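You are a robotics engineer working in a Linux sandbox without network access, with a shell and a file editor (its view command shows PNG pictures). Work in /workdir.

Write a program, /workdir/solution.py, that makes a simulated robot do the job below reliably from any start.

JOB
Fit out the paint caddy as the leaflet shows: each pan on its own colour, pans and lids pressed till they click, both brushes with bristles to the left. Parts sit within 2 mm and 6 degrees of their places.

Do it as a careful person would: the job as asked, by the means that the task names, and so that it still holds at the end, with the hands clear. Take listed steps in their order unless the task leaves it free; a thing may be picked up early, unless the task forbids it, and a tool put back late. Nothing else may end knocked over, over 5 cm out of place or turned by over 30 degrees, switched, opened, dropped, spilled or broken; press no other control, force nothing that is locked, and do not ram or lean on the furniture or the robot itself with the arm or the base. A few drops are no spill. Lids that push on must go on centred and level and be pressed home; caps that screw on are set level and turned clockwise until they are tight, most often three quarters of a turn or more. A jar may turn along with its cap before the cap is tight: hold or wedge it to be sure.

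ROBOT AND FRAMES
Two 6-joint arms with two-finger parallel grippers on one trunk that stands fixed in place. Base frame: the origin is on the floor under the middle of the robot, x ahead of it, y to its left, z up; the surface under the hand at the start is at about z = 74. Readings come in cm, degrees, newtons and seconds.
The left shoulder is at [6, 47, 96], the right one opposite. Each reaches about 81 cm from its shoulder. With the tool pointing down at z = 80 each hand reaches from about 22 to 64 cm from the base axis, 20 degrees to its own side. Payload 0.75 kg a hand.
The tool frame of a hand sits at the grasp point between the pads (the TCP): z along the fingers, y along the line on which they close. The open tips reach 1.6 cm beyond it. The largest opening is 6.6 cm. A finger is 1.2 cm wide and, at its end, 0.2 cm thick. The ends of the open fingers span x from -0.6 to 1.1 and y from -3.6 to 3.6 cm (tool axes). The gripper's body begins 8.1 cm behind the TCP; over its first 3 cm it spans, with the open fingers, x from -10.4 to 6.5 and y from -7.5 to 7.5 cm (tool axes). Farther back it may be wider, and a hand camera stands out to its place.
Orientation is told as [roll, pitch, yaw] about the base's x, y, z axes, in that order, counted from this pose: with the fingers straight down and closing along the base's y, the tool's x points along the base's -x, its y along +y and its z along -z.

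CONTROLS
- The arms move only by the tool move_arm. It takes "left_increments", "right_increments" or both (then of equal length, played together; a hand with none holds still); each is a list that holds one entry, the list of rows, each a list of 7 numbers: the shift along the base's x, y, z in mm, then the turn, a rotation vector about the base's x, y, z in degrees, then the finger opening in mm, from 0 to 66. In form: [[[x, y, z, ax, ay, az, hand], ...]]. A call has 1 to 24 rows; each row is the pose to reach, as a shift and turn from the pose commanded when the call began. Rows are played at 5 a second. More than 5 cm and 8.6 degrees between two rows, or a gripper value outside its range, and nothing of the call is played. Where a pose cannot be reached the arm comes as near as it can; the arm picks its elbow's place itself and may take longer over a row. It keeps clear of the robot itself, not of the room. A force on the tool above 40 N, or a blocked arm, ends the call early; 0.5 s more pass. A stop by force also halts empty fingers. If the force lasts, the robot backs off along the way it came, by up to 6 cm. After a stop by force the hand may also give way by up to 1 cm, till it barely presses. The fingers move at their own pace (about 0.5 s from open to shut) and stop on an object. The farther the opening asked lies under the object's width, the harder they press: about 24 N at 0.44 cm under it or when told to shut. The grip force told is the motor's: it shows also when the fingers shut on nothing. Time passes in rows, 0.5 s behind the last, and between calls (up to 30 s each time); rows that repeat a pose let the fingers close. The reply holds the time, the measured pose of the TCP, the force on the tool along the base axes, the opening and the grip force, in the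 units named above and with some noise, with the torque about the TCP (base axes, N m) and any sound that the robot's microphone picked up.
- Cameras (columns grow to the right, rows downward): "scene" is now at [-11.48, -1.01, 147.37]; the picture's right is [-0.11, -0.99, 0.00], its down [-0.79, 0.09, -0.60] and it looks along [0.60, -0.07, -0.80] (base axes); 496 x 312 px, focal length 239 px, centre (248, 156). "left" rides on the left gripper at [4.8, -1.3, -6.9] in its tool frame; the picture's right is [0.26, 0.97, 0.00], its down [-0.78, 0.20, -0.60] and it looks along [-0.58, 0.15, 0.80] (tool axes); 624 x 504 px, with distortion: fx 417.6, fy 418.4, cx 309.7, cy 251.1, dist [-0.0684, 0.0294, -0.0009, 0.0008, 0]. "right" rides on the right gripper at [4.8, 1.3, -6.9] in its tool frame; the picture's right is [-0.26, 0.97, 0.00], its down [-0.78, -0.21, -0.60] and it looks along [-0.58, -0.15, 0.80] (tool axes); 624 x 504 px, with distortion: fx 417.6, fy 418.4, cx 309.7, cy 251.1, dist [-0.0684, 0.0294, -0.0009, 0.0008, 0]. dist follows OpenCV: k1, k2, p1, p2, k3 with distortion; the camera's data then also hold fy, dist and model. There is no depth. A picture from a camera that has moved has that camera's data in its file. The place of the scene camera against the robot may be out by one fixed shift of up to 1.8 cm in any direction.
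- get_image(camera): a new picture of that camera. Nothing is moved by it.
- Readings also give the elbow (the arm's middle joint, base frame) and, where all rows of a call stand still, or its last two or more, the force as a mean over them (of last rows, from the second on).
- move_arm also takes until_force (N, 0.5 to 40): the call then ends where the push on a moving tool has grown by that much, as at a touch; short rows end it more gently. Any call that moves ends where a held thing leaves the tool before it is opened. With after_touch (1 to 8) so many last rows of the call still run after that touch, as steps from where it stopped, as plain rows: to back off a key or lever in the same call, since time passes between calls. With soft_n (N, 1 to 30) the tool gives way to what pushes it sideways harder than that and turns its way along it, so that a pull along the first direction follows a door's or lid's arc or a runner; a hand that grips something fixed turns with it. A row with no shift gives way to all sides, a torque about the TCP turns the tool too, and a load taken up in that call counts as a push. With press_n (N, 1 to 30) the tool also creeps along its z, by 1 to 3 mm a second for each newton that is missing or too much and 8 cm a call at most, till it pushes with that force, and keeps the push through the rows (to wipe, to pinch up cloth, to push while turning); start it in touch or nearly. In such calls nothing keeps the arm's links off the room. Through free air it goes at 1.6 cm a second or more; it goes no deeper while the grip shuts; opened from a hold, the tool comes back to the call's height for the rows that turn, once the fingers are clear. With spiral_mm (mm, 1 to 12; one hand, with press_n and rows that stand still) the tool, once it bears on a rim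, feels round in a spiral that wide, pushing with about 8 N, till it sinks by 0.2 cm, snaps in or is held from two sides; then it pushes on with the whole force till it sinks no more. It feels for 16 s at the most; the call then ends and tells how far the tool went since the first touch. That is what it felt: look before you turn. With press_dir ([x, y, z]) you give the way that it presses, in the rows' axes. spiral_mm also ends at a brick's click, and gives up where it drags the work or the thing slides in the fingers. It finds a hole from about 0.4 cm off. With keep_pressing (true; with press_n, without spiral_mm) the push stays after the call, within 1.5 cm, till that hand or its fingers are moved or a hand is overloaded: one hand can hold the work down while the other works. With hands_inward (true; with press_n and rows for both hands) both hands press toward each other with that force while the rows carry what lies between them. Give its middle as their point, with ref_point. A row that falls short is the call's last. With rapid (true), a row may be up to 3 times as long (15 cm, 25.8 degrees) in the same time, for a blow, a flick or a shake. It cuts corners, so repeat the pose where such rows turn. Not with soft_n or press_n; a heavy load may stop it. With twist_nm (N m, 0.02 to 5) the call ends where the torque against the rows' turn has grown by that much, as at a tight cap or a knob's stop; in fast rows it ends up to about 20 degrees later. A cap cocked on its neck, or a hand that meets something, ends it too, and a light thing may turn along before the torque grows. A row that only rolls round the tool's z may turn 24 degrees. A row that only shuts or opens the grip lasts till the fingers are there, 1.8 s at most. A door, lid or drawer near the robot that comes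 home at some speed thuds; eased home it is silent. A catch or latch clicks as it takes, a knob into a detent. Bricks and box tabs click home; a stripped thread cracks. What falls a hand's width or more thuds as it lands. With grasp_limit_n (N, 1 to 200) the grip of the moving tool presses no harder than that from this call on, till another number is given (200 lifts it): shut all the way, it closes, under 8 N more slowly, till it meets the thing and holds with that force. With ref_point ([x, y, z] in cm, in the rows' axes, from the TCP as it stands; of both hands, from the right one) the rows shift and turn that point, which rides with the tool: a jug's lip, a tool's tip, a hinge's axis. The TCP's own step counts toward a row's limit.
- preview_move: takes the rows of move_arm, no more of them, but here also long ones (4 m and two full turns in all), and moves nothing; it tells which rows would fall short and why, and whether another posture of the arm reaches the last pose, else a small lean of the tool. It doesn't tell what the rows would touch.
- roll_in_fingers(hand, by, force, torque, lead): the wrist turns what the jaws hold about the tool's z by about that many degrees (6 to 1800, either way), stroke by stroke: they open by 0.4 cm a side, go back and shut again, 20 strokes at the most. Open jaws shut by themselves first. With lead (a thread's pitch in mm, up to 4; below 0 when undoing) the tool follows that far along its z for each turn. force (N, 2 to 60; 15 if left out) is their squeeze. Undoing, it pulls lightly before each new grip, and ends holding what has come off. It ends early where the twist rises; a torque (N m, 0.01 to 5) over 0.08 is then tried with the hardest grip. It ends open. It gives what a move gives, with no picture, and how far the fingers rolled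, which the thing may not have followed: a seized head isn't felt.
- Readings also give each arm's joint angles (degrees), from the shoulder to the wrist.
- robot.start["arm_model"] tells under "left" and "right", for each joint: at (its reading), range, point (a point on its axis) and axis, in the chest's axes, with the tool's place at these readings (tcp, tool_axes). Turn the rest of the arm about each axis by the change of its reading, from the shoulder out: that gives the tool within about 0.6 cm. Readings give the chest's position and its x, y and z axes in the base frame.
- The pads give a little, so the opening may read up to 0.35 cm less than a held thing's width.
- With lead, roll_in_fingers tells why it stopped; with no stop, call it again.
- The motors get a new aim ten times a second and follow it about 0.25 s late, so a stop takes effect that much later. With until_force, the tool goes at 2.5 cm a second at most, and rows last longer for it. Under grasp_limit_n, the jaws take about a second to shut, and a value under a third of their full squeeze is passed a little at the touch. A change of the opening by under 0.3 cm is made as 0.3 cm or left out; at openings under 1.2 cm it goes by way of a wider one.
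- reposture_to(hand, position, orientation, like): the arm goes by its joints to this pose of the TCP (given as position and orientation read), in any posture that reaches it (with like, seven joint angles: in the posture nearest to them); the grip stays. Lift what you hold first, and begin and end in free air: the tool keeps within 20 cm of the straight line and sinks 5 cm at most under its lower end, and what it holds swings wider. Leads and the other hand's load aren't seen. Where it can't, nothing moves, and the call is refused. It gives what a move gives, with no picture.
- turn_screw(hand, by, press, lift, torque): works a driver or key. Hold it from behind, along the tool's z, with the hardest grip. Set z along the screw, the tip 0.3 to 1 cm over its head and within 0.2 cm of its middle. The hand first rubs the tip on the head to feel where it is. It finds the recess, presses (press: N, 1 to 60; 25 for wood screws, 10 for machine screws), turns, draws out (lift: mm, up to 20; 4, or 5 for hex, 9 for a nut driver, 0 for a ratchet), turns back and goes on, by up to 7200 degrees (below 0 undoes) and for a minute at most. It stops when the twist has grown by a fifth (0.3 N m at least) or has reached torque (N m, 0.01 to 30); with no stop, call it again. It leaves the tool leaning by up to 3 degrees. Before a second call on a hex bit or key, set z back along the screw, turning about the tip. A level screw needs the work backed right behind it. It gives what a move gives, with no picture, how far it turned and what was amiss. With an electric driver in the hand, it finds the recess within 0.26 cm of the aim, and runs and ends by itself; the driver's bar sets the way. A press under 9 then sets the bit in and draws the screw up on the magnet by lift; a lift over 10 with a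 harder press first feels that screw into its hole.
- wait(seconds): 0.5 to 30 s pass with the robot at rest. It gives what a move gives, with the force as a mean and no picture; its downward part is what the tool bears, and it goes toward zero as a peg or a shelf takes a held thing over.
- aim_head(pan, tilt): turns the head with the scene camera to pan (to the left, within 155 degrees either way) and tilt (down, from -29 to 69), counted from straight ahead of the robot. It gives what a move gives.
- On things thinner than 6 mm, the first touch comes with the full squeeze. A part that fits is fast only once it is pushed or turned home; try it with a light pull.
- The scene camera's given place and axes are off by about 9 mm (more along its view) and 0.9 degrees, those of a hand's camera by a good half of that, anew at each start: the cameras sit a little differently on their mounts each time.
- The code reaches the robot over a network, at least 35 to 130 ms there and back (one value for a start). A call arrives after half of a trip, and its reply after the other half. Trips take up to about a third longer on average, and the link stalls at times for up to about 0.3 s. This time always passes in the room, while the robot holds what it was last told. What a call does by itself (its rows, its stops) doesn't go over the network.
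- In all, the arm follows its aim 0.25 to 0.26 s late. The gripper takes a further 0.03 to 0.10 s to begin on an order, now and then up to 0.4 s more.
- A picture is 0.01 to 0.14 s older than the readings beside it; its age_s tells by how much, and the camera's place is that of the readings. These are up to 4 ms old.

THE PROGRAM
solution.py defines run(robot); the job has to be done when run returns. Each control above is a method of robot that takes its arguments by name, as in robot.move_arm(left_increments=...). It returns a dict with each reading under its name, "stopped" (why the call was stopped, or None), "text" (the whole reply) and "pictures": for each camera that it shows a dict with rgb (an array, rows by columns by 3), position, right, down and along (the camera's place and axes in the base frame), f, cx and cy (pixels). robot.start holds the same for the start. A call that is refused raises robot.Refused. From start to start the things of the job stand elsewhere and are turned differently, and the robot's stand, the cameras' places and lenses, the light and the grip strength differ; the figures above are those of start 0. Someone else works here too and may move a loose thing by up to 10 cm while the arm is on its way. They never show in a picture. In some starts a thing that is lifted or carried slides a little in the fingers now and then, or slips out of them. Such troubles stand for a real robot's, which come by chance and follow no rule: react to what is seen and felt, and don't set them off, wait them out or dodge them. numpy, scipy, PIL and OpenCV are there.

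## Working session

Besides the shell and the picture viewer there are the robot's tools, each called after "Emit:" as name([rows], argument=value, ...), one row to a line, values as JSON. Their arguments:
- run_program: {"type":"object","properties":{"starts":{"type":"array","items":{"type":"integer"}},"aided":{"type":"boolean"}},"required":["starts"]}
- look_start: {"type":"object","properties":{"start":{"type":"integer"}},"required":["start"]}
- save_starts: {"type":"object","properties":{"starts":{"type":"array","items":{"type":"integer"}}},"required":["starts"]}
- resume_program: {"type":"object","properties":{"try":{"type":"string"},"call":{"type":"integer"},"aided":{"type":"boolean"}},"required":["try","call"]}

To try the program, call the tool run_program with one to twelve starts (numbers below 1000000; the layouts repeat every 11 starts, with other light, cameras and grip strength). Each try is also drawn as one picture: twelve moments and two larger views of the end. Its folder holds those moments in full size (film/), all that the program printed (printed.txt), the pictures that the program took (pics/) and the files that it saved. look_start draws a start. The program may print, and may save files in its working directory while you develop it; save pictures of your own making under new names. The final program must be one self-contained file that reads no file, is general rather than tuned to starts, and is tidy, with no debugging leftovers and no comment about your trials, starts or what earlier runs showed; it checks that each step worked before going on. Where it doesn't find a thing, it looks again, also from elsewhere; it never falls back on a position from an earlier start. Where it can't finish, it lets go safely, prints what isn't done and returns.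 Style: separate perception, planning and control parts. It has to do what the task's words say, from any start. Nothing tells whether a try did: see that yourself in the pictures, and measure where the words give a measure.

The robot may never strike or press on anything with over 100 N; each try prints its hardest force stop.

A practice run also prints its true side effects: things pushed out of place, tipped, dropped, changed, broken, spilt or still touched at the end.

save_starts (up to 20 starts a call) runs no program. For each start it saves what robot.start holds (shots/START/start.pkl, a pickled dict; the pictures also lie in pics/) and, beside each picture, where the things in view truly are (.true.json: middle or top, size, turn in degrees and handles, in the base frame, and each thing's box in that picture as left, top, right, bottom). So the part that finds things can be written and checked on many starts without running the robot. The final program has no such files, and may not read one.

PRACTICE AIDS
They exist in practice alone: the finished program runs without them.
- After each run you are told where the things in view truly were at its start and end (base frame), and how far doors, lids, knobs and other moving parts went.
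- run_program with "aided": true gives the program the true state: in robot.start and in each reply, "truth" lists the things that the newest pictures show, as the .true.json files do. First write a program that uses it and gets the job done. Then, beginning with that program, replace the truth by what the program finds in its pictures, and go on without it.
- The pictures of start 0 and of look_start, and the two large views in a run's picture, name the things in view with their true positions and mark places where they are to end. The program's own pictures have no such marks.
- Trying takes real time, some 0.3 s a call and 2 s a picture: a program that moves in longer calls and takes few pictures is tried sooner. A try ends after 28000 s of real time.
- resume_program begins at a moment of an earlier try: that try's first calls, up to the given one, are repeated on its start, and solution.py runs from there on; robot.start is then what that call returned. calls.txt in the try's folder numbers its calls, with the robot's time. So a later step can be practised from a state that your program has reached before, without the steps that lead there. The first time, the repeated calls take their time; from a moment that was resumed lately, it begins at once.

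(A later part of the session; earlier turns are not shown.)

View /workdir/tmp/m0.png

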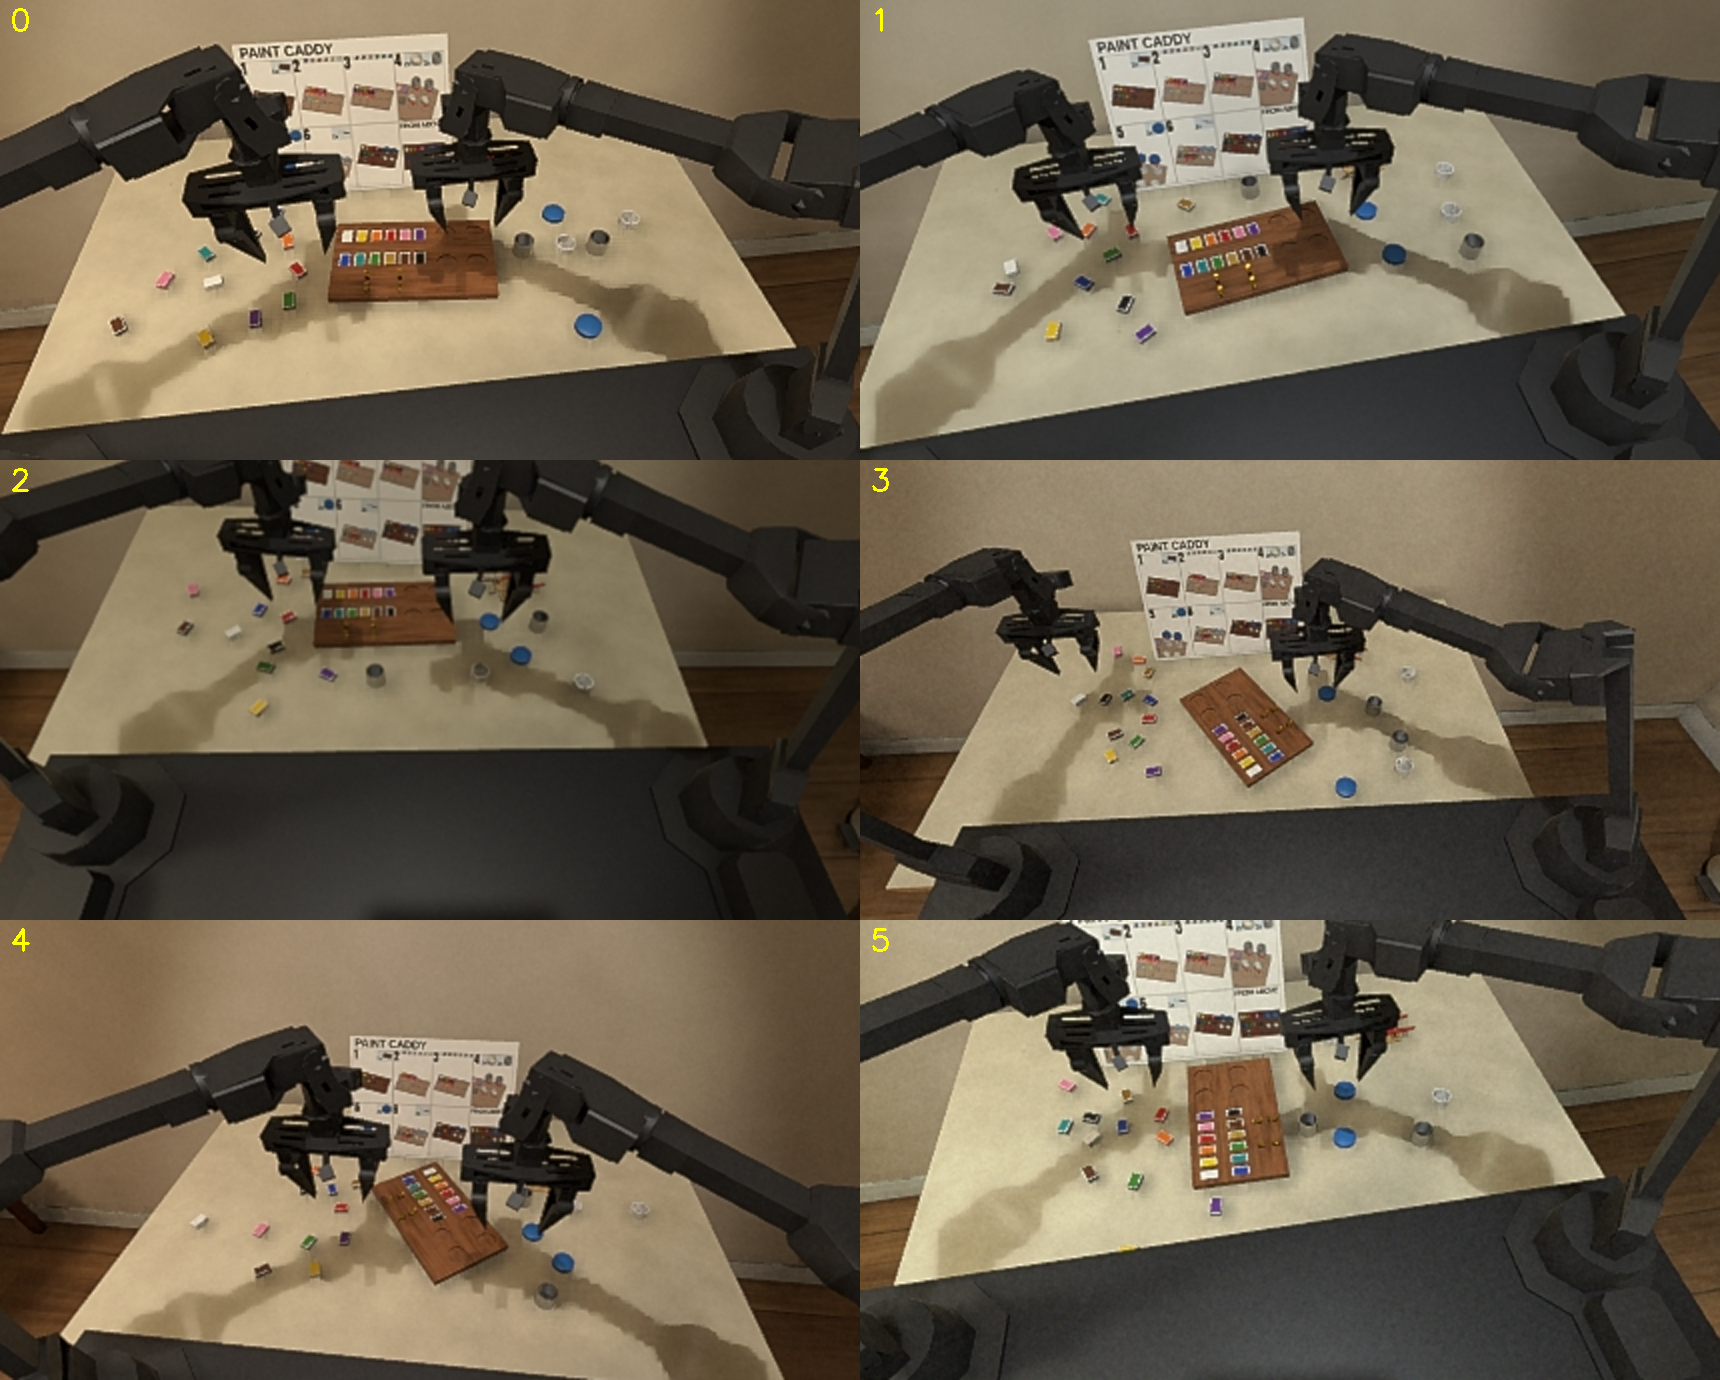

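View /workdir/tmp/m1.png

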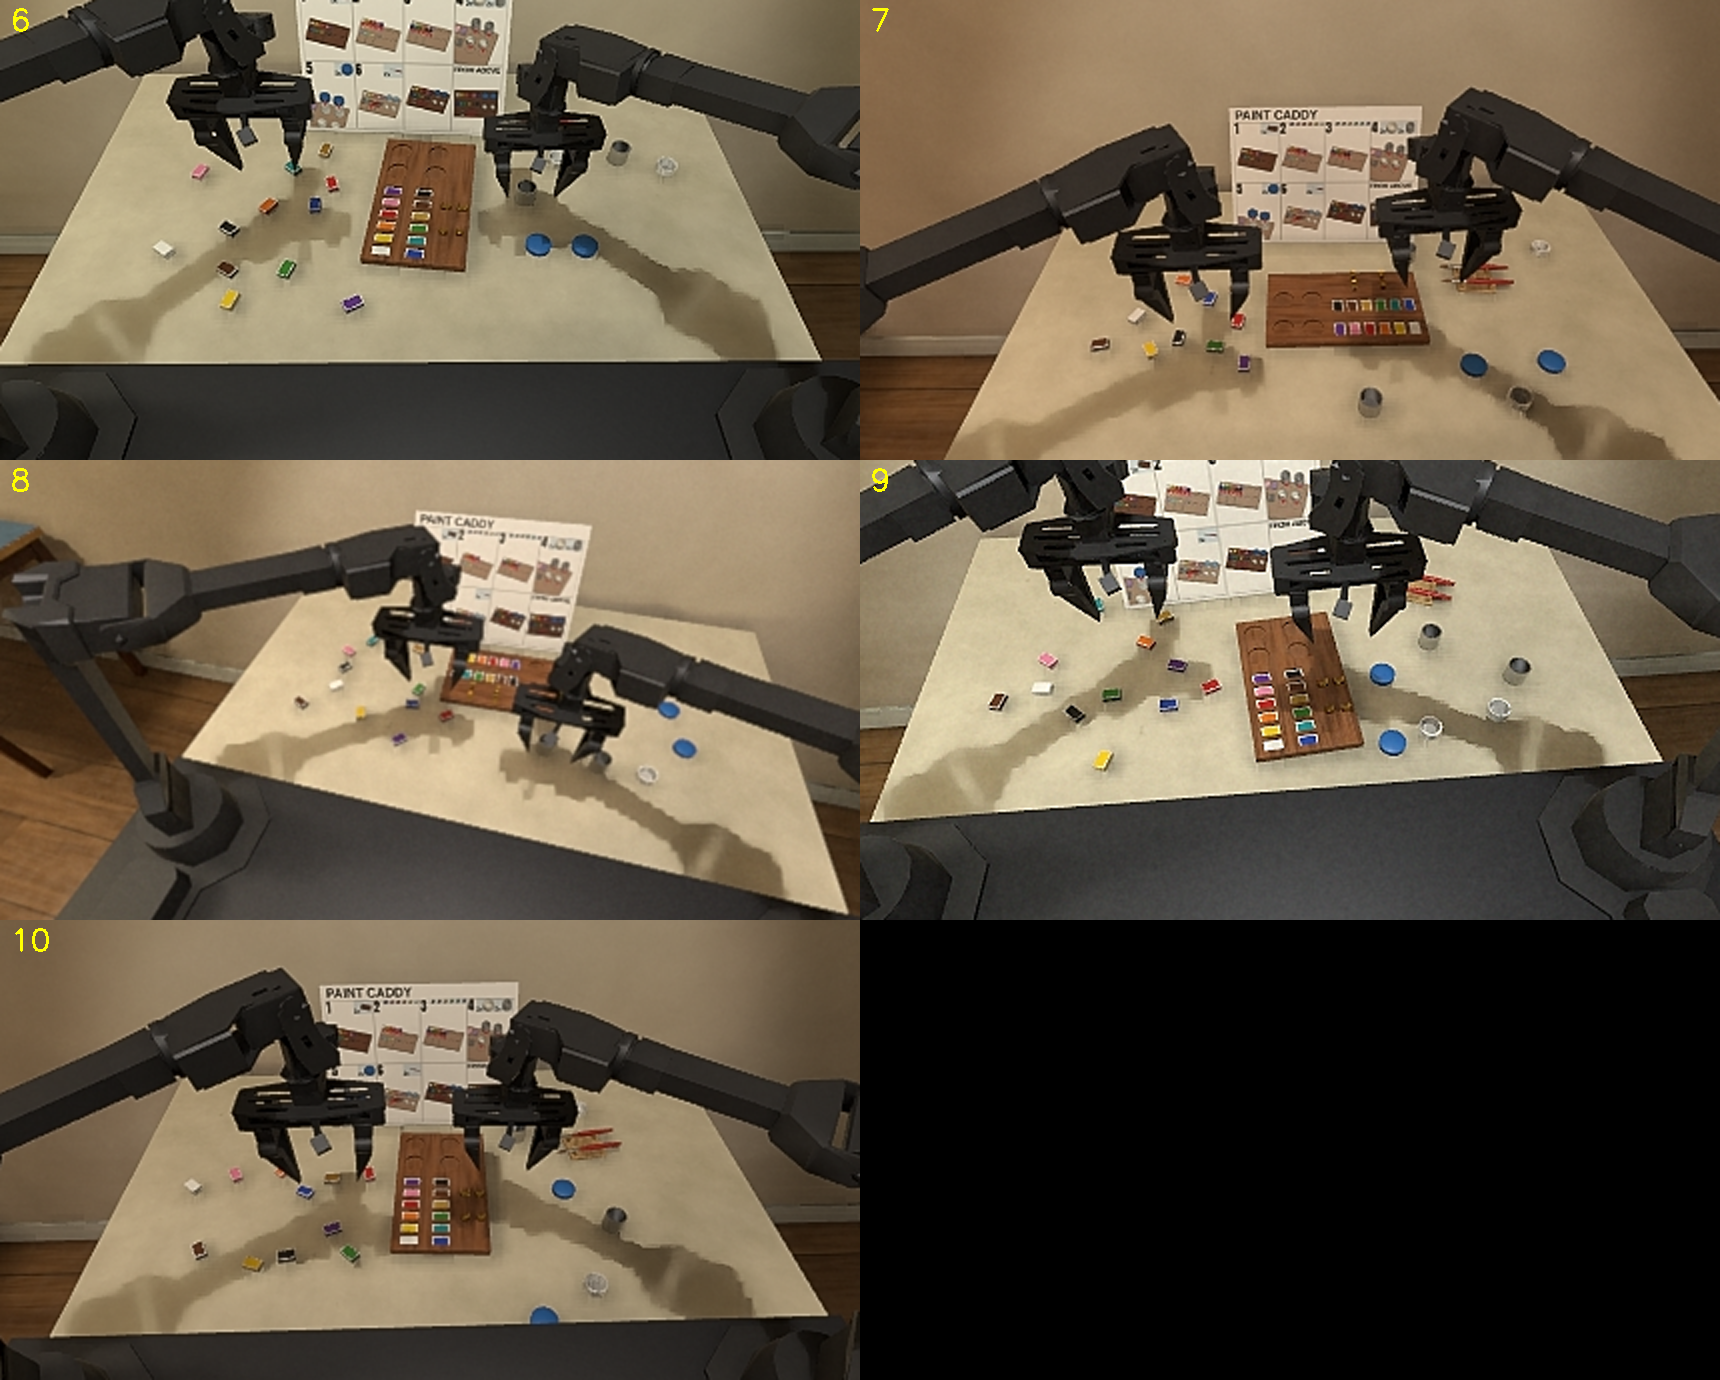

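```bash
cd /workdir; cat > solution.py <<'E'
import numpy as np, os, time
from scipy.spatial.transform import Rotation as Rot
R0=np.diag([-1.,1,-1])
def rpy(o): return Rot.from_euler('xyz',o,degrees=True).as_matrix()@R0
class Arm:
    def __init__(s,robot,side):
        s.r=robot; s.side=side; s.last=robot.start
        s.p=np.array(robot.start[side+'_position']); s.R=rpy(robot.start[side+'_orientation']); s.g=66
    def go(s,p,R,g=None,**kw):
        p=np.array(p,float)
        g=s.g if g is None else g
        d=p-s.p; rv=Rot.from_matrix(R@s.R.T).as_rotvec(degrees=True)
        n=int(max(1,np.ceil(np.linalg.norm(d)/3.5),np.ceil(np.linalg.norm(rv)/8)))
        rows=[[*(d*10*(i+1)/n),*(rv*(i+1)/n),g] for i in range(n)]
        rows=[[float(x) for x in r] for r in rows]
        t=time.time()
        s.last=s.r.move_arm(**{s.side+'_increments':[rows]},**kw)
        s.p=p; s.R=R; s.g=g
        l=s.last
        print(s.side,'cmd',p.round(2),'read',l[s.side+'_position'],l[s.side+'_orientation'],'F',l[s.side+'_wrist_force'],l['stopped'],list(l.get('pictures',{})),round(time.time()-t,2))
        return l
def run(robot):
    print(os.getcwd(), os.listdir('.'), [a for a in dir(robot) if not a.startswith('_')])
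    L=Arm(robot,'left'); Rr=Arm(robot,'right')
    l=Rr.go([38,-35,100],rpy([0,0,0])); print(l['text'])
    l=L.go([38,35,100],rpy([0,0,0]))
    print(robot.get_image(camera='scene')['text'])
    for p in ([52,2,98],[58,10,100],[58,-6,100],[58,-6,88],[58,10,88]):
        L.go(p,rpy([0,-40,-12]))
        robot.get_image(camera='left')
    L.go([48,2,98],rpy([0,0,0]))
    L.go([50,0,92],rpy([0,25,0])); robot.get_image(camera='left')
    L.go([45,2,84],rpy([0,0,0])); robot.get_image(camera='left')
    L.go([39,2,81],rpy([0,0,0])); robot.get_image(camera='left')
    L.go([48,-12,84],rpy([0,0,0])); robot.get_image(camera='left')
    L.go([45,19,84],rpy([0,0,0])); 
    L.go([45,19,79],rpy([0,0,0])); robot.get_image(camera='left')
    L.go([38,35,100],rpy([0,0,0]))
    Rr.go([44,-29,84],rpy([0,0,0])); robot.get_image(camera='right')
    Rr.go([65,-24,84],rpy([0,0,0])); robot.get_image(camera='right')
    Rr.go([55,-33,82],rpy([0,0,0])); robot.get_image(camera='right')
E
```

```text
(no output)
```

Emit:
run_program(starts=[0], aided=true)

```text
start 0: the program ran to its end; ended at 32 s after 32 calls; force stops 0; side effects: none; picture: runs/003_start0/film.png
truly, at the start (base frame, cm): paint caddy middle [47.9, -3.4, 75.6], turned -95.0 degrees; steel water cup middle [47.0, -39.5, 75.8], turned -2.0 degrees; china mixing dish middle [48.0, -33.5, 74.9], turned 165.0 degrees; pocket brush middle [70.2, -23.7, 76.0], turned -178.0 degrees; steel water cup middle [48.1, -24.9, 75.8], turned 90.0 degrees; china mixing dish middle [53.0, -48.3, 74.9], turned 135.0 degrees; pocket brush middle [74.5, -23.5, 76.0], turned -178.0 degrees; white paint pan middle [46.8, 34.5, 74.8], turned -165.0 degrees; yellow paint pan middle [34.7, 33.8, 74.8], turned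 124.0 degrees; orange paint pan middle [55.4, 21.3, 74.8], turned -80.0 degrees; red paint pan middle [47.8, 18.9, 74.8], turned 125.0 degrees; pink paint pan middle [48.4, 43.7, 74.8], turned -109.0 degrees; purple paint pan middle [37.7, 25.8, 74.8], turned 96.0 degrees; blue paint pan middle [63.0, 24.0, 74.8], turned -102.0 degrees; teal paint pan middle [54.1, 37.1, 74.8], turned 131.0 degrees; green paint pan middle [40.9, 20.0, 74.8], turned -86.0 degrees
truly, at the end (base frame, cm): paint caddy middle [47.9, -3.4, 75.6], turned -95.0 degrees; steel water cup middle [47.0, -39.5, 75.8], turned -2.0 degrees; china mixing dish middle [48.0, -33.5, 74.9], turned 165.0 degrees; pocket brush middle [70.2, -23.7, 76.0], turned -178.0 degrees; steel water cup middle [48.1, -24.9, 75.8], turned 90.0 degrees; china mixing dish middle [53.0, -48.3, 74.9], turned 135.0 degrees; pocket brush middle [74.5, -23.5, 76.0], turned -178.0 degrees; white paint pan middle [46.8, 34.5, 74.8], turned -165.0 degrees; yellow paint pan middle [34.7, 33.8, 74.8], turned 124.0 degrees; orange paint pan middle [55.4, 21.3, 74.8], turned -80.0 degrees; red paint pan middle [47.8, 18.9, 74.8], turned 125.0 degrees; pink paint pan middle [48.4, 43.7, 74.8], turned -109.0 degrees; purple paint pan middle [37.7, 25.8, 74.8], turned 96.0 degrees; blue paint pan middle [63.0, 24.0, 74.8], turned -102.0 degrees; teal paint pan middle [54.1, 37.1, 74.8], turned 131.0 degrees; green paint pan middle [40.9, 20.0, 74.8], turned -86.0 degrees
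, 106.51]
left_orientation: [0.8, 0.5, -0.2]
left_wrist_force: [1.6, -2.4, 1.2]
left_ft_torque: [0.11, -0.08, 0.0]
left_grip_width: 6.59
left_grasp_force: 0.0
left_joint angles: [60.0, 11.1, 0.0, 74.7, 0.1, 95.1, 59.8]
left_elbow: [11.8, 36.92, 124.3]
right_position: [38.06, -34.84, 100.18]
right_orientation: [0.3, 0.6, -0.1]
right_wrist_force: [9.4, 3.1, 2.8]
right_ft_torque: [-0.12, 0.24, -0.01]
right_grip_width: 6.59
right_grasp_force: 0.1
right_joint angles: [20.5, -1.7, 0.0, 103.2, 0.5, 78.9, 20.5]
right_elbow: [10.81, -45.19, 126.2]
right joints allow a turn about the tool's z of: [150.0, -190.0]
chest position: [-0.01, -0.0, 96.0]
chest axes: [[1.0, 0.0, 0.0], [0.0, 1.0, 0.0], [0.0, 0.0, 1.0]]
head pan, tilt: [-6.2, 53.0]
left cmd [ 38.  35. 100.] read [38.01, 35.0, 100.19] [-0.3, 0.3, 0.0] F [5.3, -2.8, 2.9] None [] 2.26
taken
left cmd [52.  2. 98.] read [51.64, 2.1, 97.53] [-0.4, -39.1, -12.3] F [-10.0, 13.7, -2.5] None [] 2.54
left cmd [ 58.  10. 100.] read [58.13, 10.14, 98.16] [0.7, -38.3, -12.5] F [15.4, -12.8, 0.5] None [] 1.32
left cmd [ 58.  -6. 100.] read [58.0, 2.45, 99.81] [-0.2, -39.9, -12.5] F [-2.7, 4.7, 0.3] None [] 1.56
left cmd [58. -6. 88.] read [57.89, 2.6, 88.02] [-0.5, -39.6, -12.1] F [2.2, -0.9, 3.2] None [] 1.63
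left cmd [58. 10. 88.] read [57.75, 18.82, 86.59] [0.3, -38.4, -12.3] F [10.2, -7.1, -4.1] None [] 1.87
left cmd [48.  2. 98.] read [48.08, 10.73, 97.98] [-0.2, -0.2, -0.1] F [-15.0, 12.3, -4.4] None [] 2.15
left cmd [50.  0. 92.] read [48.03, 10.46, 96.51] [0.6, 4.3, 0.0] F [-4.1, 2.8, -1.1] None [] 1.47
left cmd [45.  2. 84.] read [42.79, 12.62, 87.91] [0.9, -20.0, -0.4] F [8.4, -9.8, -2.9] None [] 1.58
left cmd [39.  2. 81.] read [37.03, 12.55, 85.35] [0.8, -20.8, -0.4] F [6.6, -9.0, -3.1] None [] 1.2
left cmd [ 48. -12.  84.] read [46.09, -1.28, 88.71] [0.2, -21.4, -0.1] F [-9.4, 15.1, -1.5] None [] 1.97
left cmd [45. 19. 84.] read [43.08, 29.34, 88.82] [0.1, -20.7, -0.1] F [8.4, -4.8, -1.1] None [] 1.88
left cmd [45. 19. 79.] read [43.13, 29.26, 84.8] [-0.7, -21.7, 0.0] F [0.8, -0.1, 4.2] None [] 1.07
left cmd [ 38.  35. 100.] read [35.99, 45.28, 104.72] [-0.6, -20.4, -0.1] F [1.3, -0.4, -4.9] None [] 2.4
right cmd [ 44. -29.  84.] read [43.37, -29.46, 84.31] [0.2, 0.4, 0.0] F [-8.3, -3.1, 1.8] None [] 2.19
right cmd [ 65. -24.  84.] read [61.67, -24.67, 84.04] [0.5, 0.3, 0.0] F [-11.0, -4.0, 2.1] None [] 2.42
right cmd [ 55. -33.  82.] read [51.74, -33.8, 81.24] [0.2, 1.2, -0.1] F [12.5, 4.0, -3.8] None [] 1.78
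```

```bash
cd /workdir/runs/003_start0; ls . pics film; head -c 1500 printed.txt; cat calls.txt | cut -c1-250 | head -40
```

```text
.:
calls.txt
film
film.png
pics
printed.txt
solution.py

film:
00_0s.png
01_4s.png
02_4s.png
03_10s.png
04_15s.png
05_15s.png
06_20s.png
07_20s.png
08_26s.png
09_32s.png
10_32s.png
11_32s.png

pics:
000_left.json
000_left.png
000_right.json
000_right.png
000_scene.json
000_scene.png
003_scene.json
003_scene.png
005_left.json
005_left.png
007_left.json
007_left.png
010_left.json
010_left.png
012_left.json
012_left.png
014_left.json
014_left.png
018_left.json
018_left.png
020_left.json
020_left.png
022_left.json
022_left.png
025_left.json
025_left.png
028_left.json
028_left.png
032_right.json
032_right.png
034_right.json
034_right.png
037_right.json
037_right.png
/workdir/runs/003_start0 ['.link', 'solution.py', 'printed.txt', 'pics'] ['Refused', 'start']
right cmd [ 38. -35. 100.] read [38.06, -34.84, 100.18] [0.3, 0.6, -0.1] F [9.4, 3.1, 2.8] None [] 2.02
t: 2.2
left_position: [26.61, 11.3, 106.51]
left_orientation: [0.8, 0.5, -0.2]
left_wrist_force: [1.6, -2.4, 1.2]
left_ft_torque: [0.11, -0.08, 0.0]
left_grip_width: 6.59
left_grasp_force: 0.0
left_joint angles: [60.0, 11.1, 0.0, 74.7, 0.1, 95.1, 59.8]
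left_elbow: [11.8, 36.92, 124.3]
right_position: [38.06, -34.84, 100.18]
right_orientation: [0.3, 0.6, -0.1]
right_wrist_force: [9.4, 3.1, 2.8]
right_ft_torque: [-0.12, 0.24, -0.01]
right_grip_width: 6.59
right_grasp_force: 0.1
right_joint angles: [20.5, -1.7, 0.0, 103.2, 0.5, 78.9, 20.5]
right_elbow: [10.81, -45.19, 126.2]
right joints allow a turn about the tool's z of: [150.0, -190.0]
chest position: [-0.01, -0.0, 96.0]
chest axes: [[1.0, 0.0, 0.0], [0.0, 1.0, 0.0], [0.0, 0.0, 1.0]]
head pan, tilt: [-6.2, 53.0]
left cmd [ 38.  35. 100.] read [38.01, 35.0, 100.19] [-0.3, 0.3, 0.0] F [5.3, -2.8, 2.9] None [] 2.26
taken
left cmd [52.  2. 98.] read [51.64, 2.1, 97.53] [-0.4, -39.1, -12.3] F [-10.0, 13.7, -2.5] None [] 2.54
left cmd [ 58.  10. 100.] read [58.13, 10.14, 98.16] [0.7, -38.3, -12.5] F [15.4, -12.8, 0.5] None [] 1.32
left cmd [ 58.  -6. 100.] read [58.0, 2.45, 99.81] [-0.2, -39.9, -12.5] F [-2.7, 4.7, 0.3] None [] 1.56
left cmd [58. -6. 88.] read [57.89, 2.6, 88.02] [-0.5, -39.6, -12.1] F [2.2, -0.9, 3.2] None [] 1.63
left 1 2.2 s move_arm
2 4.4 s move_arm
3 4.5 s get_image
4 7.3 s move_arm
5 7.4 s get_image
6 8.6 s move_arm
7 8.7 s get_image
8 10.1 s move_arm
9 10.2 s get_image
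10 11.6 s move_arm
11 11.7 s get_image
12 13.3 s move_arm
13 13.4 s get_image
14 15.2 s move_arm
15 15.9 s move_arm
16 16.0 s get_image
17 17.7 s move_arm
18 17.8 s get_image
19 18.7 s move_arm
20 18.8 s get_image
21 20.4 s move_arm
22 20.5 s get_image
23 22.9 s move_arm
24 23.9 s move_arm
25 24.0 s get_image
26 26.2 s move_arm
27 28.0 s move_arm
28 28.0 s get_image
29 30.2 s move_arm
30 30.3 s get_image
31 31.9 s move_arm
32 32.0 s get_image
```

View /workdir/runs/003_start0/film.png

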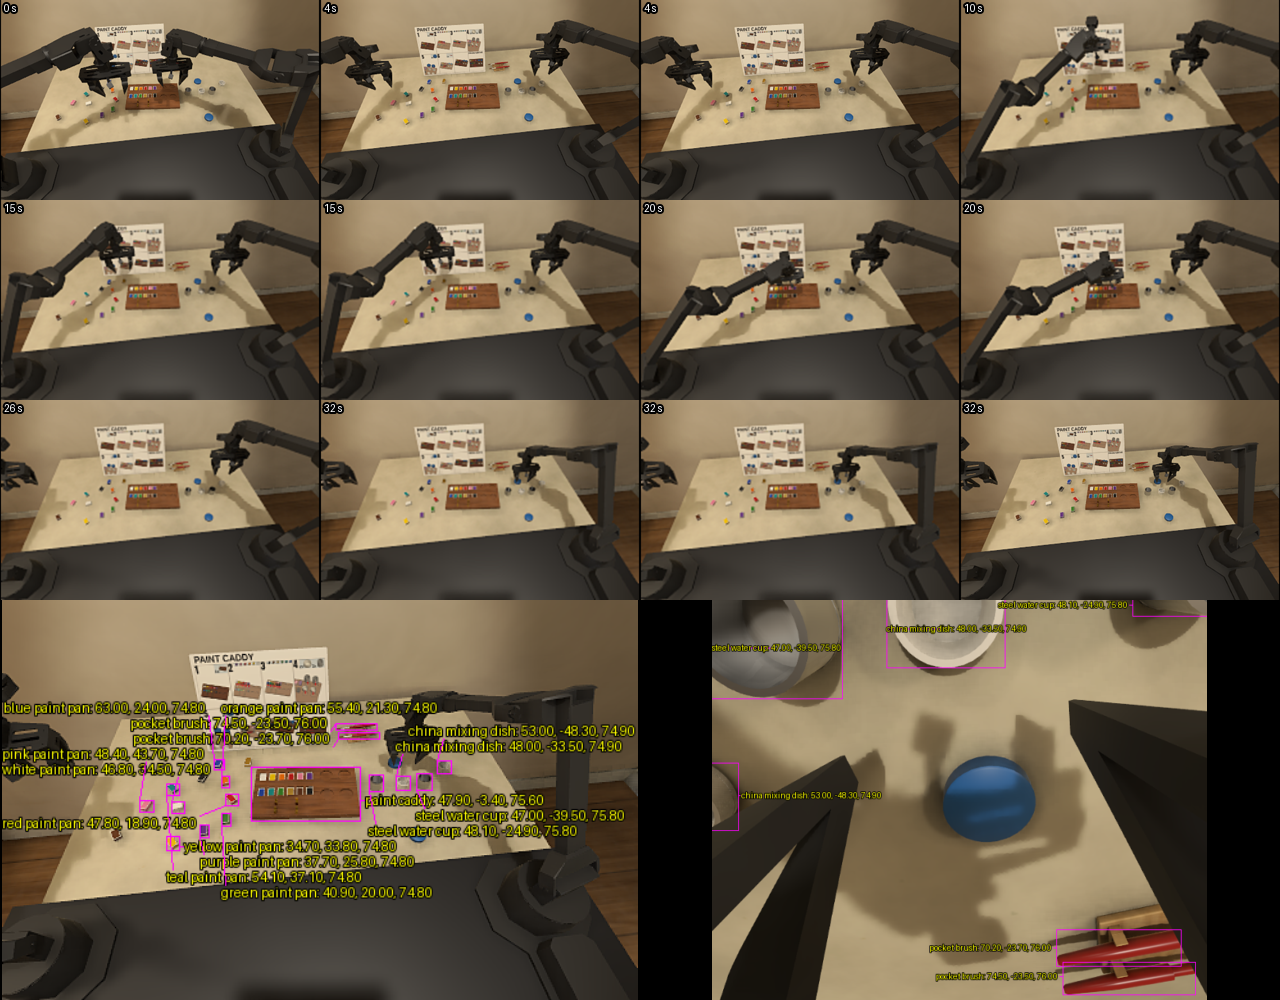

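```bash
cd /workdir; python3 - <<'E'
import cv2,numpy as np
P='runs/003_start0/pics/'
ims=[cv2.imread(P+n+'_left.png')[::-1,::-1] for n in ['005','007','010','012','014','018']]
m=np.vstack([np.hstack(ims[:3]),np.hstack(ims[3:])])
cv2.imwrite('tmp/a.png',m)
ims=[cv2.imread(P+n+'.png')[::-1,::-1] for n in ['020_left','022_left','025_left','028_left','032_right','034_right']]
m=np.vstack([np.hstack(ims[:3]),np.hstack(ims[3:])])
cv2.imwrite('tmp/b.png',m)
E
```

```text
(no output)
```

View /workdir/tmp/a.png

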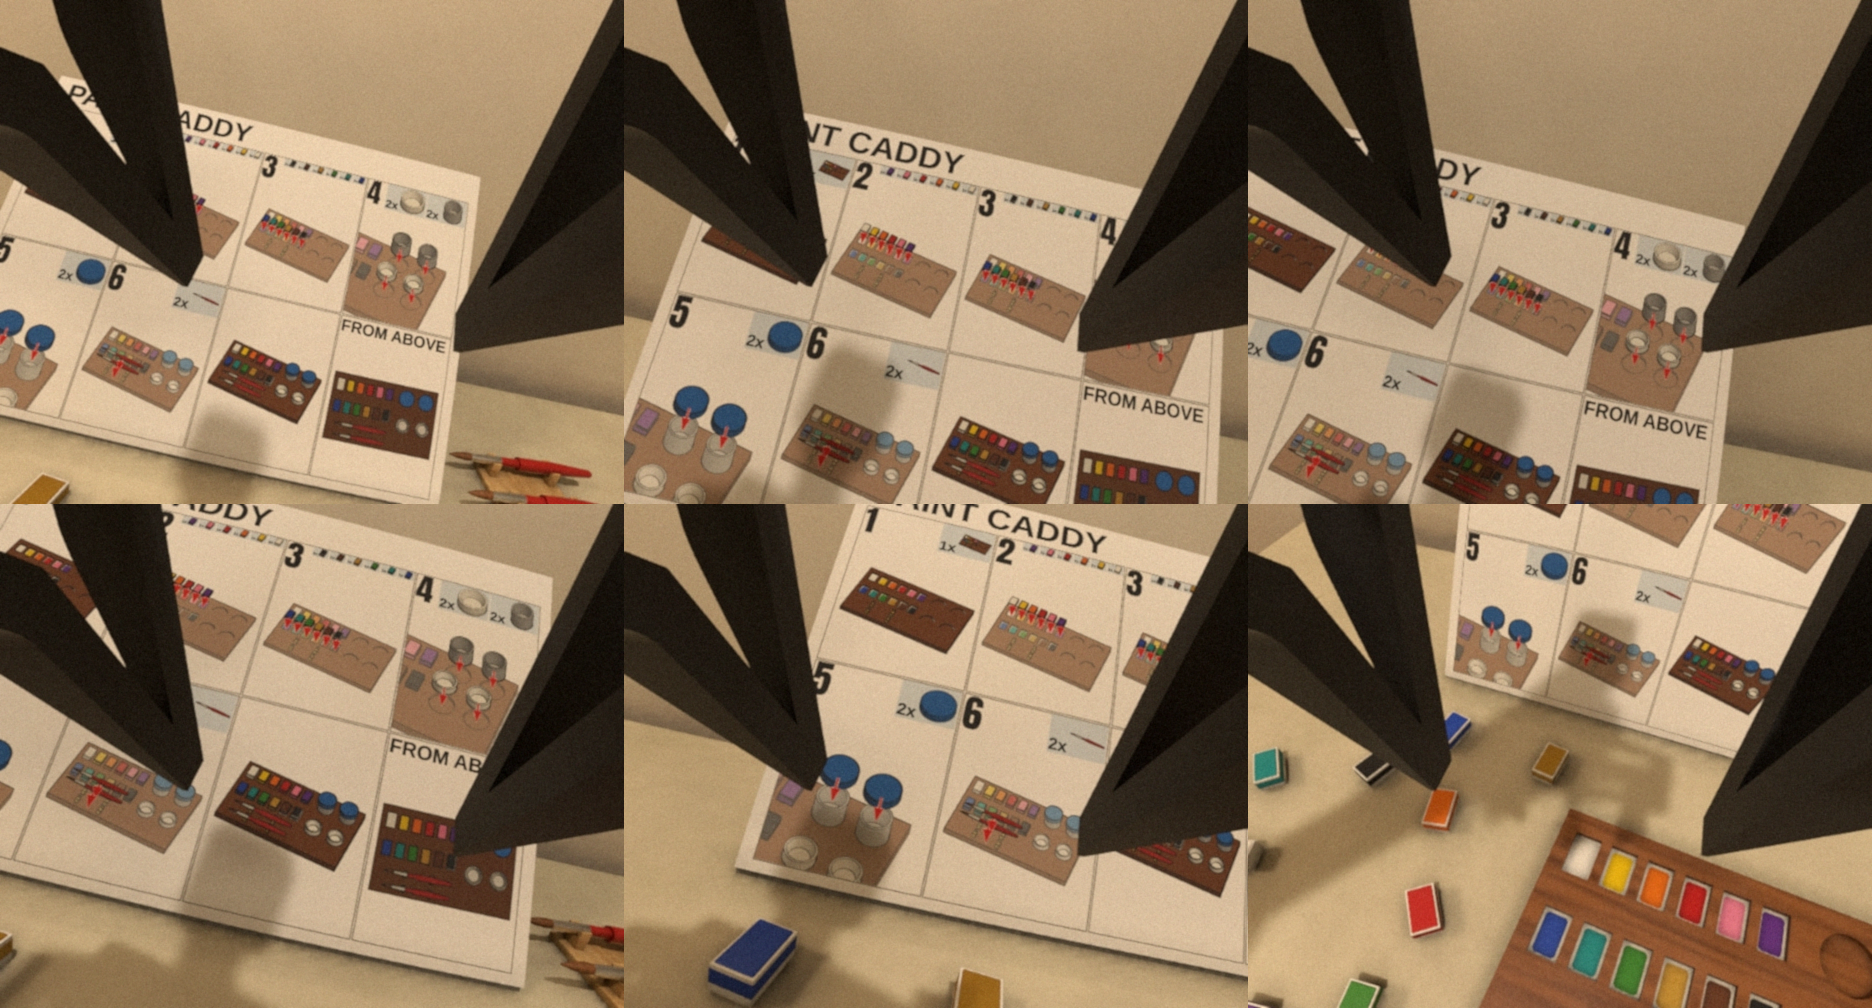

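View /workdir/tmp/b.png

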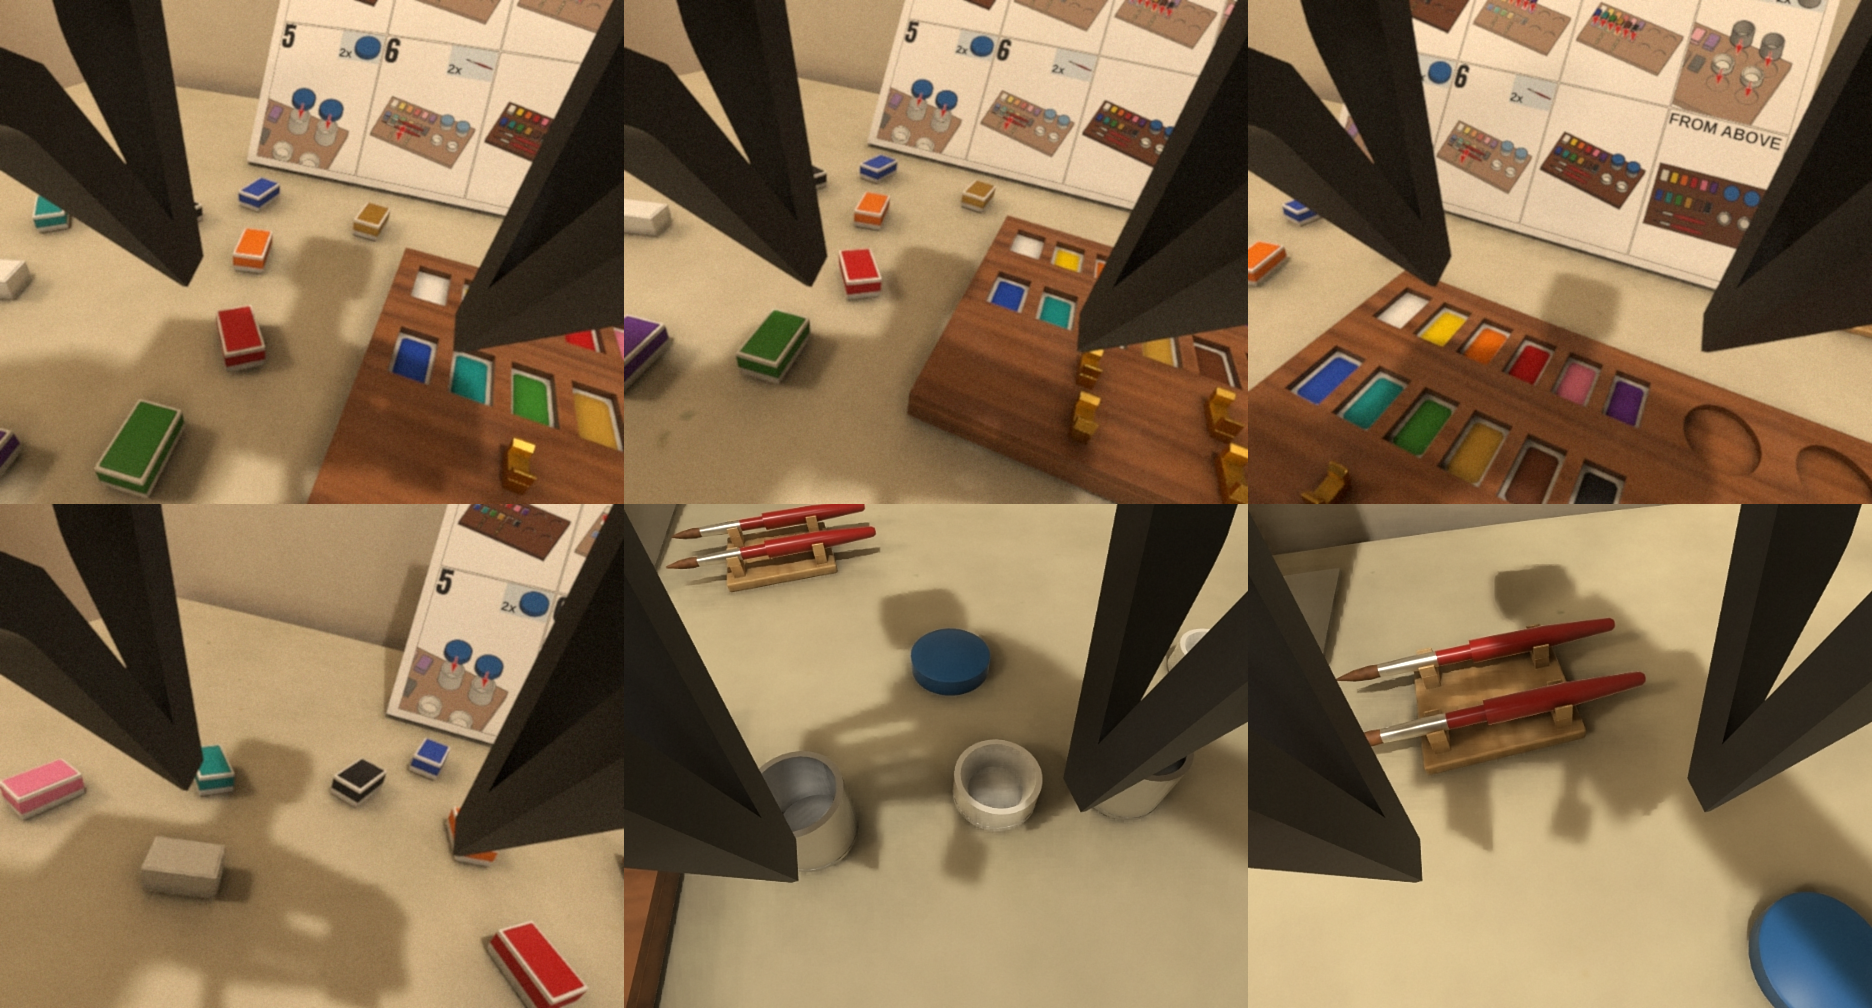

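```bash
cd /workdir; mkdir -p dev; cat > dev/lib.py <<'E'
import numpy as np, pickle, time
from scipy.spatial.transform import Rotation as Rot
R0=np.diag([-1.,1,-1])
def rpy(o): return Rot.from_euler('xyz',o,degrees=True).as_matrix()@R0
def rv(v): return Rot.from_rotvec(v,degrees=True).as_matrix()
def Rz(a): return rv([0,0,a])
class Log:
    """wraps robot, logs all calls"""
    def __init__(s,robot): s.r=robot; s.start=robot.start; s.Refused=robot.Refused; s.log=[('start',{},robot.start)]
    def __getattr__(s,n):
        def f(**kw):
            o=getattr(s.r,n)(**kw); s.log.append((n,kw,o)); return o
        return f
    def save(s): pickle.dump(s.log,open('log.pkl','wb'))
class Kin:
    def __init__(s,start,side):
        m=start['arm_model'][side]; idx=[0,1,3,4,5,6]
        C=np.array(start['chest axes']).T; c=np.array(start['chest position'])
        s.q0=np.array(m['at'])[idx]; s.rng=np.array(m['range'])[idx]
        s.pt=np.array(m['point'])[idx]@C.T+c; s.ax=np.array(m['axis'])[idx]@C.T
        s.ax/=np.linalg.norm(s.ax,axis=1)[:,None]
        s.p0=C@np.array(m['tcp'])+c; s.R0=Rot.from_matrix(C@np.array(m['tool_axes']).T).as_matrix()
    def fk(s,q,jac=False):
        R=np.eye(3); t=np.zeros(3); A=[];P=[]
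        for i in range(6):
            A.append(R@s.ax[i]); P.append(R@s.pt[i]+t)
            Ri=rv(s.ax[i]*(q[i]-s.q0[i])); t=t+R@(s.pt[i]-Ri@s.pt[i]); R=R@Ri
        p=R@s.p0+t; Rt=R@s.R0
        if not jac: return p,Rt
        A=np.array(A);P=np.array(P)
        return p,Rt,np.vstack([np.cross(A,p-P).T*np.pi/180,A.T])
    def ik(s,p,R,q):
        q=np.array(q,float)
        for it in range(60):
            pp,RR,J=s.fk(q,True)
            e=np.r_[p-pp,Rot.from_matrix(R@RR.T).as_rotvec(degrees=True)]
            if np.abs(e).max()<1e-5: break
            d=np.linalg.solve(J.T@J+1e-5*np.eye(6),J.T@e); q+=d*min(1,15/np.abs(d).max())
        return q,np.abs(e).max()
class Arm:
    def __init__(s,robot,side):
        s.r=robot; s.side=side; s.last=robot.start; s.kin=Kin(robot.start,side)
        s.p=np.array(robot.start[side+'_position']); s.R=rpy(robot.start[side+'_orientation']); s.g=66; s.quiet=False
    @property
    def pos(s): return np.array(s.last[s.side+'_position'])
    @property
    def rot(s): return rpy(s.last[s.side+'_orientation'])
    @property
    def q(s): return np.array(s.last[s.side+'_joint angles'])[[0,1,3,4,5,6]]
    def go(s,p=None,R=None,g=None,n=None,hold=0,step=3.5,**kw):
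        p=s.p if p is None else np.array(p,float); R=s.R if R is None else R
        g=s.g if g is None else g
        d=p-s.p; r=Rot.from_matrix(R@s.R.T).as_rotvec(degrees=True)
        n=n or int(max(1,np.ceil(np.linalg.norm(d)/step),np.ceil(np.linalg.norm(r)/8)))
        rows=[[*(d*10*(i+1)/n),*(r*(i+1)/n),g] for i in range(n)]
        rows+= [rows[-1]]*hold
        rows=[[float(x) for x in r] for r in rows]
        l=s.last=s.r.move_arm(**{s.side+'_increments':[rows]},**kw)
        s.p=p; s.R=R; s.g=g
        if isinstance(s.r,Log): l['cmd']=(s.side,p.copy(),R.copy())
        extra=[x for x in l['text'].split('\n') if not x.startswith(('t:','left_','right_','chest','head','left joints','right joints'))]
        if not s.quiet or extra: print(s.side,'cmd',p.round(2),'read',l[s.side+'_position'],l[s.side+'_orientation'],'F',l[s.side+'_wrist_force'],'w',l[s.side+'_grip_width'],l['stopped'],extra)
        return l
    def pic(s):
        return s.r.get_image(camera=s.side)
E
cat > solution.py <<'E'
import sys; sys.path.insert(0,'/workdir/dev')
from lib import *
def run(robot):
    robot=Log(robot)
    L=Arm(robot,'left'); Rr=Arm(robot,'right')
    try:
        Rr.go([38,-35,100],rpy([0,0,0]))
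        L.go([40,15,90],rpy([0,0,-20]))
        L.quiet=True
        p0=np.array([42,10,82.]); L.go(p0)
        for ax in range(3):
            for k in [1,2,3,4,6,8,10,9,8,7,6,4,2,0,-2,-4,0]:
                p=p0.copy(); p[ax]+=k*0.1; L.go(p)
        robot.wait(seconds=2); L.go(p0,hold=3)
        rng=np.random.default_rng(0)
        for i in range(30):
            L.go(p0+rng.uniform(-1,1,3)*[1,1,1]*rng.choice([0.3,1,3]),rpy(np.array([0,0,-20])+rng.uniform(-1,1,3)*rng.choice([0,2,6])),hold=int(rng.choice([0,2])))
        L.quiet=False
        L.go([45,15,95],rpy([0,0,-60]))
        def view(A,p,az,tilt):
            # camera on the far side, tool leaning outward
            R=Rz(az)@rv([0,-tilt,0])@Rz(A.flip)@R0
            A.go(p,R); A.pic()
        L.go([45,15,95],rpy([0,0,-140]));
        L.flip=-180
        for p in ([46,8,95],[50,4,88],[44,4,88],[50,-2,88],[44,-3,86],[50,8,84],[46,8,83],[42,4,83]):
            view(L,p,-40,34)
        L.go([45,25,100])
        Rr.go([45,-20,95],rpy([0,0,140])); Rr.flip=180
        for p in ([46,-10,95],[50,-8,88],[44,-8,88],[50,-13,84],[46,-13,83],[42,-3,83],[48,-3,84]):
            view(Rr,p,40,34)
    finally: robot.save()
E
```

```text
(no output)
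```

Emit:
run_program(starts=[0], aided=true)

```text
start 0: the program ran to its end; ended at 115 s after 120 calls; force stops 0; side effects: none; picture: runs/004_start0/film.png
truly, at the start (base frame, cm): paint caddy middle [47.9, -3.4, 75.6], turned -95.0 degrees; steel water cup middle [47.0, -39.5, 75.8], turned -2.0 degrees; china mixing dish middle [48.0, -33.5, 74.9], turned 165.0 degrees; pocket brush middle [70.2, -23.7, 76.0], turned -178.0 degrees; steel water cup middle [48.1, -24.9, 75.8], turned 90.0 degrees; china mixing dish middle [53.0, -48.3, 74.9], turned 135.0 degrees; pocket brush middle [74.5, -23.5, 76.0], turned -178.0 degrees; white paint pan middle [46.8, 34.5, 74.8], turned -165.0 degrees; yellow paint pan middle [34.7, 33.8, 74.8], turned 124.0 degrees; orange paint pan middle [55.4, 21.3, 74.8], turned -80.0 degrees; red paint pan middle [47.8, 18.9, 74.8], turned 125.0 degrees; pink paint pan middle [48.4, 43.7, 74.8], turned -109.0 degrees; purple paint pan middle [37.7, 25.8, 74.8], turned 96.0 degrees; blue paint pan middle [63.0, 24.0, 74.8], turned -102.0 degrees; teal paint pan middle [54.1, 37.1, 74.8], turned 131.0 degrees; green paint pan middle [40.9, 20.0, 74.8], turned -86.0 degrees
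truly, at the end (base frame, cm): paint caddy middle [47.9, -3.4, 75.6], turned -95.0 degrees; steel water cup middle [47.0, -39.5, 75.8], turned -2.0 degrees; china mixing dish middle [48.0, -33.5, 74.9], turned 165.0 degrees; steel water cup middle [48.1, -24.9, 75.8], turned 90.0 degrees; china mixing dish middle [53.0, -48.3, 74.9], turned 135.0 degrees; pocket brush middle [74.5, -23.5, 76.0], turned -178.0 degrees; yellow paint pan middle [34.7, 33.8, 74.8], turned 124.0 degrees; red paint pan middle [47.8, 18.9, 74.8], turned 125.0 degrees; pink paint pan middle [48.4, 43.7, 74.8], turned -109.0 degrees; purple paint pan middle [37.7, 25.8, 74.8], turned 96.0 degrees; green paint pan middle [40.9, 20.0, 74.8], turned -86.0 degrees; gold paint pan middle [62.5, 14.3, 74.8], turned 82.0 degrees; brown paint pan middle [39.0, 49.6, 74.8], turned 121.0 degrees; water cup lid middle [29.7, -32.6, 74.6], turned 87.0 degrees; water cup lid middle [57.0, -33.6, 74.6], turned -110.0 degrees; leaflet middle [78.8, 7.0, 87.3], turned -91.0 degrees
35. 100.] read [38.01, -34.88, 100.18] [0.3, 0.6, -0.1] F [9.3, 3.0, 2.8] w 6.59 None []
left cmd [40. 15. 90.] read [39.92, 15.16, 90.41] [-0.7, 0.0, -19.9] F [-0.2, -0.7, 2.9] w 6.59 None []
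left cmd [45. 15. 95.] read [44.71, 15.18, 93.51] [-1.7, 1.9, -59.8] F [-0.5, 0.3, -5.4] w 6.59 None []
left cmd [45. 15. 95.] read [44.83, 15.26, 94.41] [-2.5, -0.9, -139.5] F [-2.6, 2.6, -3.0] w 6.59 None []
left cmd [46.  8. 95.] read [45.76, 8.04, 93.75] [-1.3, 31.0, 139.8] F [8.8, -9.8, -0.6] w 6.59 None []
left cmd [50.  4. 88.] read [49.29, 4.4, 87.54] [-1.3, 31.9, 139.5] F [-8.8, 8.9, 1.8] w 6.59 None []
left cmd [44.  4. 88.] read [43.72, 4.2, 86.66] [-1.4, 31.3, 139.6] F [8.3, -10.2, -3.1] w 6.59 None []
left cmd [50. -2. 88.] read [49.47, -1.7, 87.44] [-1.4, 32.2, 139.6] F [-9.5, 12.1, 0.4] w 6.59 None []
left cmd [44. -3. 86.] read [43.39, -2.78, 84.18] [-1.7, 31.0, 139.3] F [9.5, -14.4, -4.8] w 6.59 None []
left cmd [50.  8. 84.] read [49.66, 8.42, 82.45] [-1.4, 31.2, 139.8] F [9.7, -9.8, -4.5] w 6.59 None []
left cmd [46.  8. 83.] read [45.61, 8.28, 81.8] [-1.3, 31.3, 139.8] F [9.0, -9.1, -5.1] w 6.59 None []
left cmd [42.  4. 83.] read [41.38, 4.55, 82.01] [-1.4, 31.5, 139.5] F [-2.1, 3.0, -3.4] w 6.59 None []
left cmd [ 45.  25. 100.] read [43.47, 15.47, 91.62] [-1.4, 32.1, 140.2] F [8.2, -6.1, -2.5] w 6.59 None ['left hand out of reach, approached as far as the arm can: row 5 (row 5: joint 6 at its end (1 is at the shoulder); short by 2.2 cm and 1.0 degrees)']
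right cmd [ 45. -20.  95.] read [44.79, -20.3, 95.14] [2.2, -1.0, 139.5] F [-7.5, -5.2, -1.4] w 6.59 None []
right cmd [ 46. -10.  95.] read [46.06, -10.09, 94.16] [1.2, 31.2, -140.1] F [9.2, 9.3, -0.8] w 6.59 None []
right cmd [50. -8. 88.] read [49.41, -8.24, 87.81] [0.9, 31.6, -140.0] F [-8.7, -7.3, 0.6] w 6.59 None []
right cmd [44. -8. 88.] read [43.83, -8.06, 87.11] [1.0, 31.1, -140.1] F [8.1, 8.5, -3.0] w 6.59 None []
right cmd [ 50. -13.  84.] read [48.78, -12.41, 84.58] [1.2, 32.5, -141.6] F [-3.5, -2.4, 2.9] w 6.59 None ['right hand out of reach, approached as far as the arm can: row 3 (row 3: joint 6 at its end (1 is at the shoulder); short by 1.2 cm and 1.0 degrees)']
right cmd [ 46. -13.  83.] read [44.9, -12.44, 82.52] [1.8, 31.5, -140.5] F [8.5, 6.9, -3.8] w 6.59 None []
right cmd [42. -3. 83.] read [40.74, -2.61, 83.43] [2.0, 32.5, -140.2] F [-4.8, -9.6, 2.0] w 6.59 None []
right cmd [48. -3. 84.] read [46.87, -2.76, 84.25] [2.1, 32.4, -140.3] F [-7.8, -8.7, 1.4] w 6.59 None []
```

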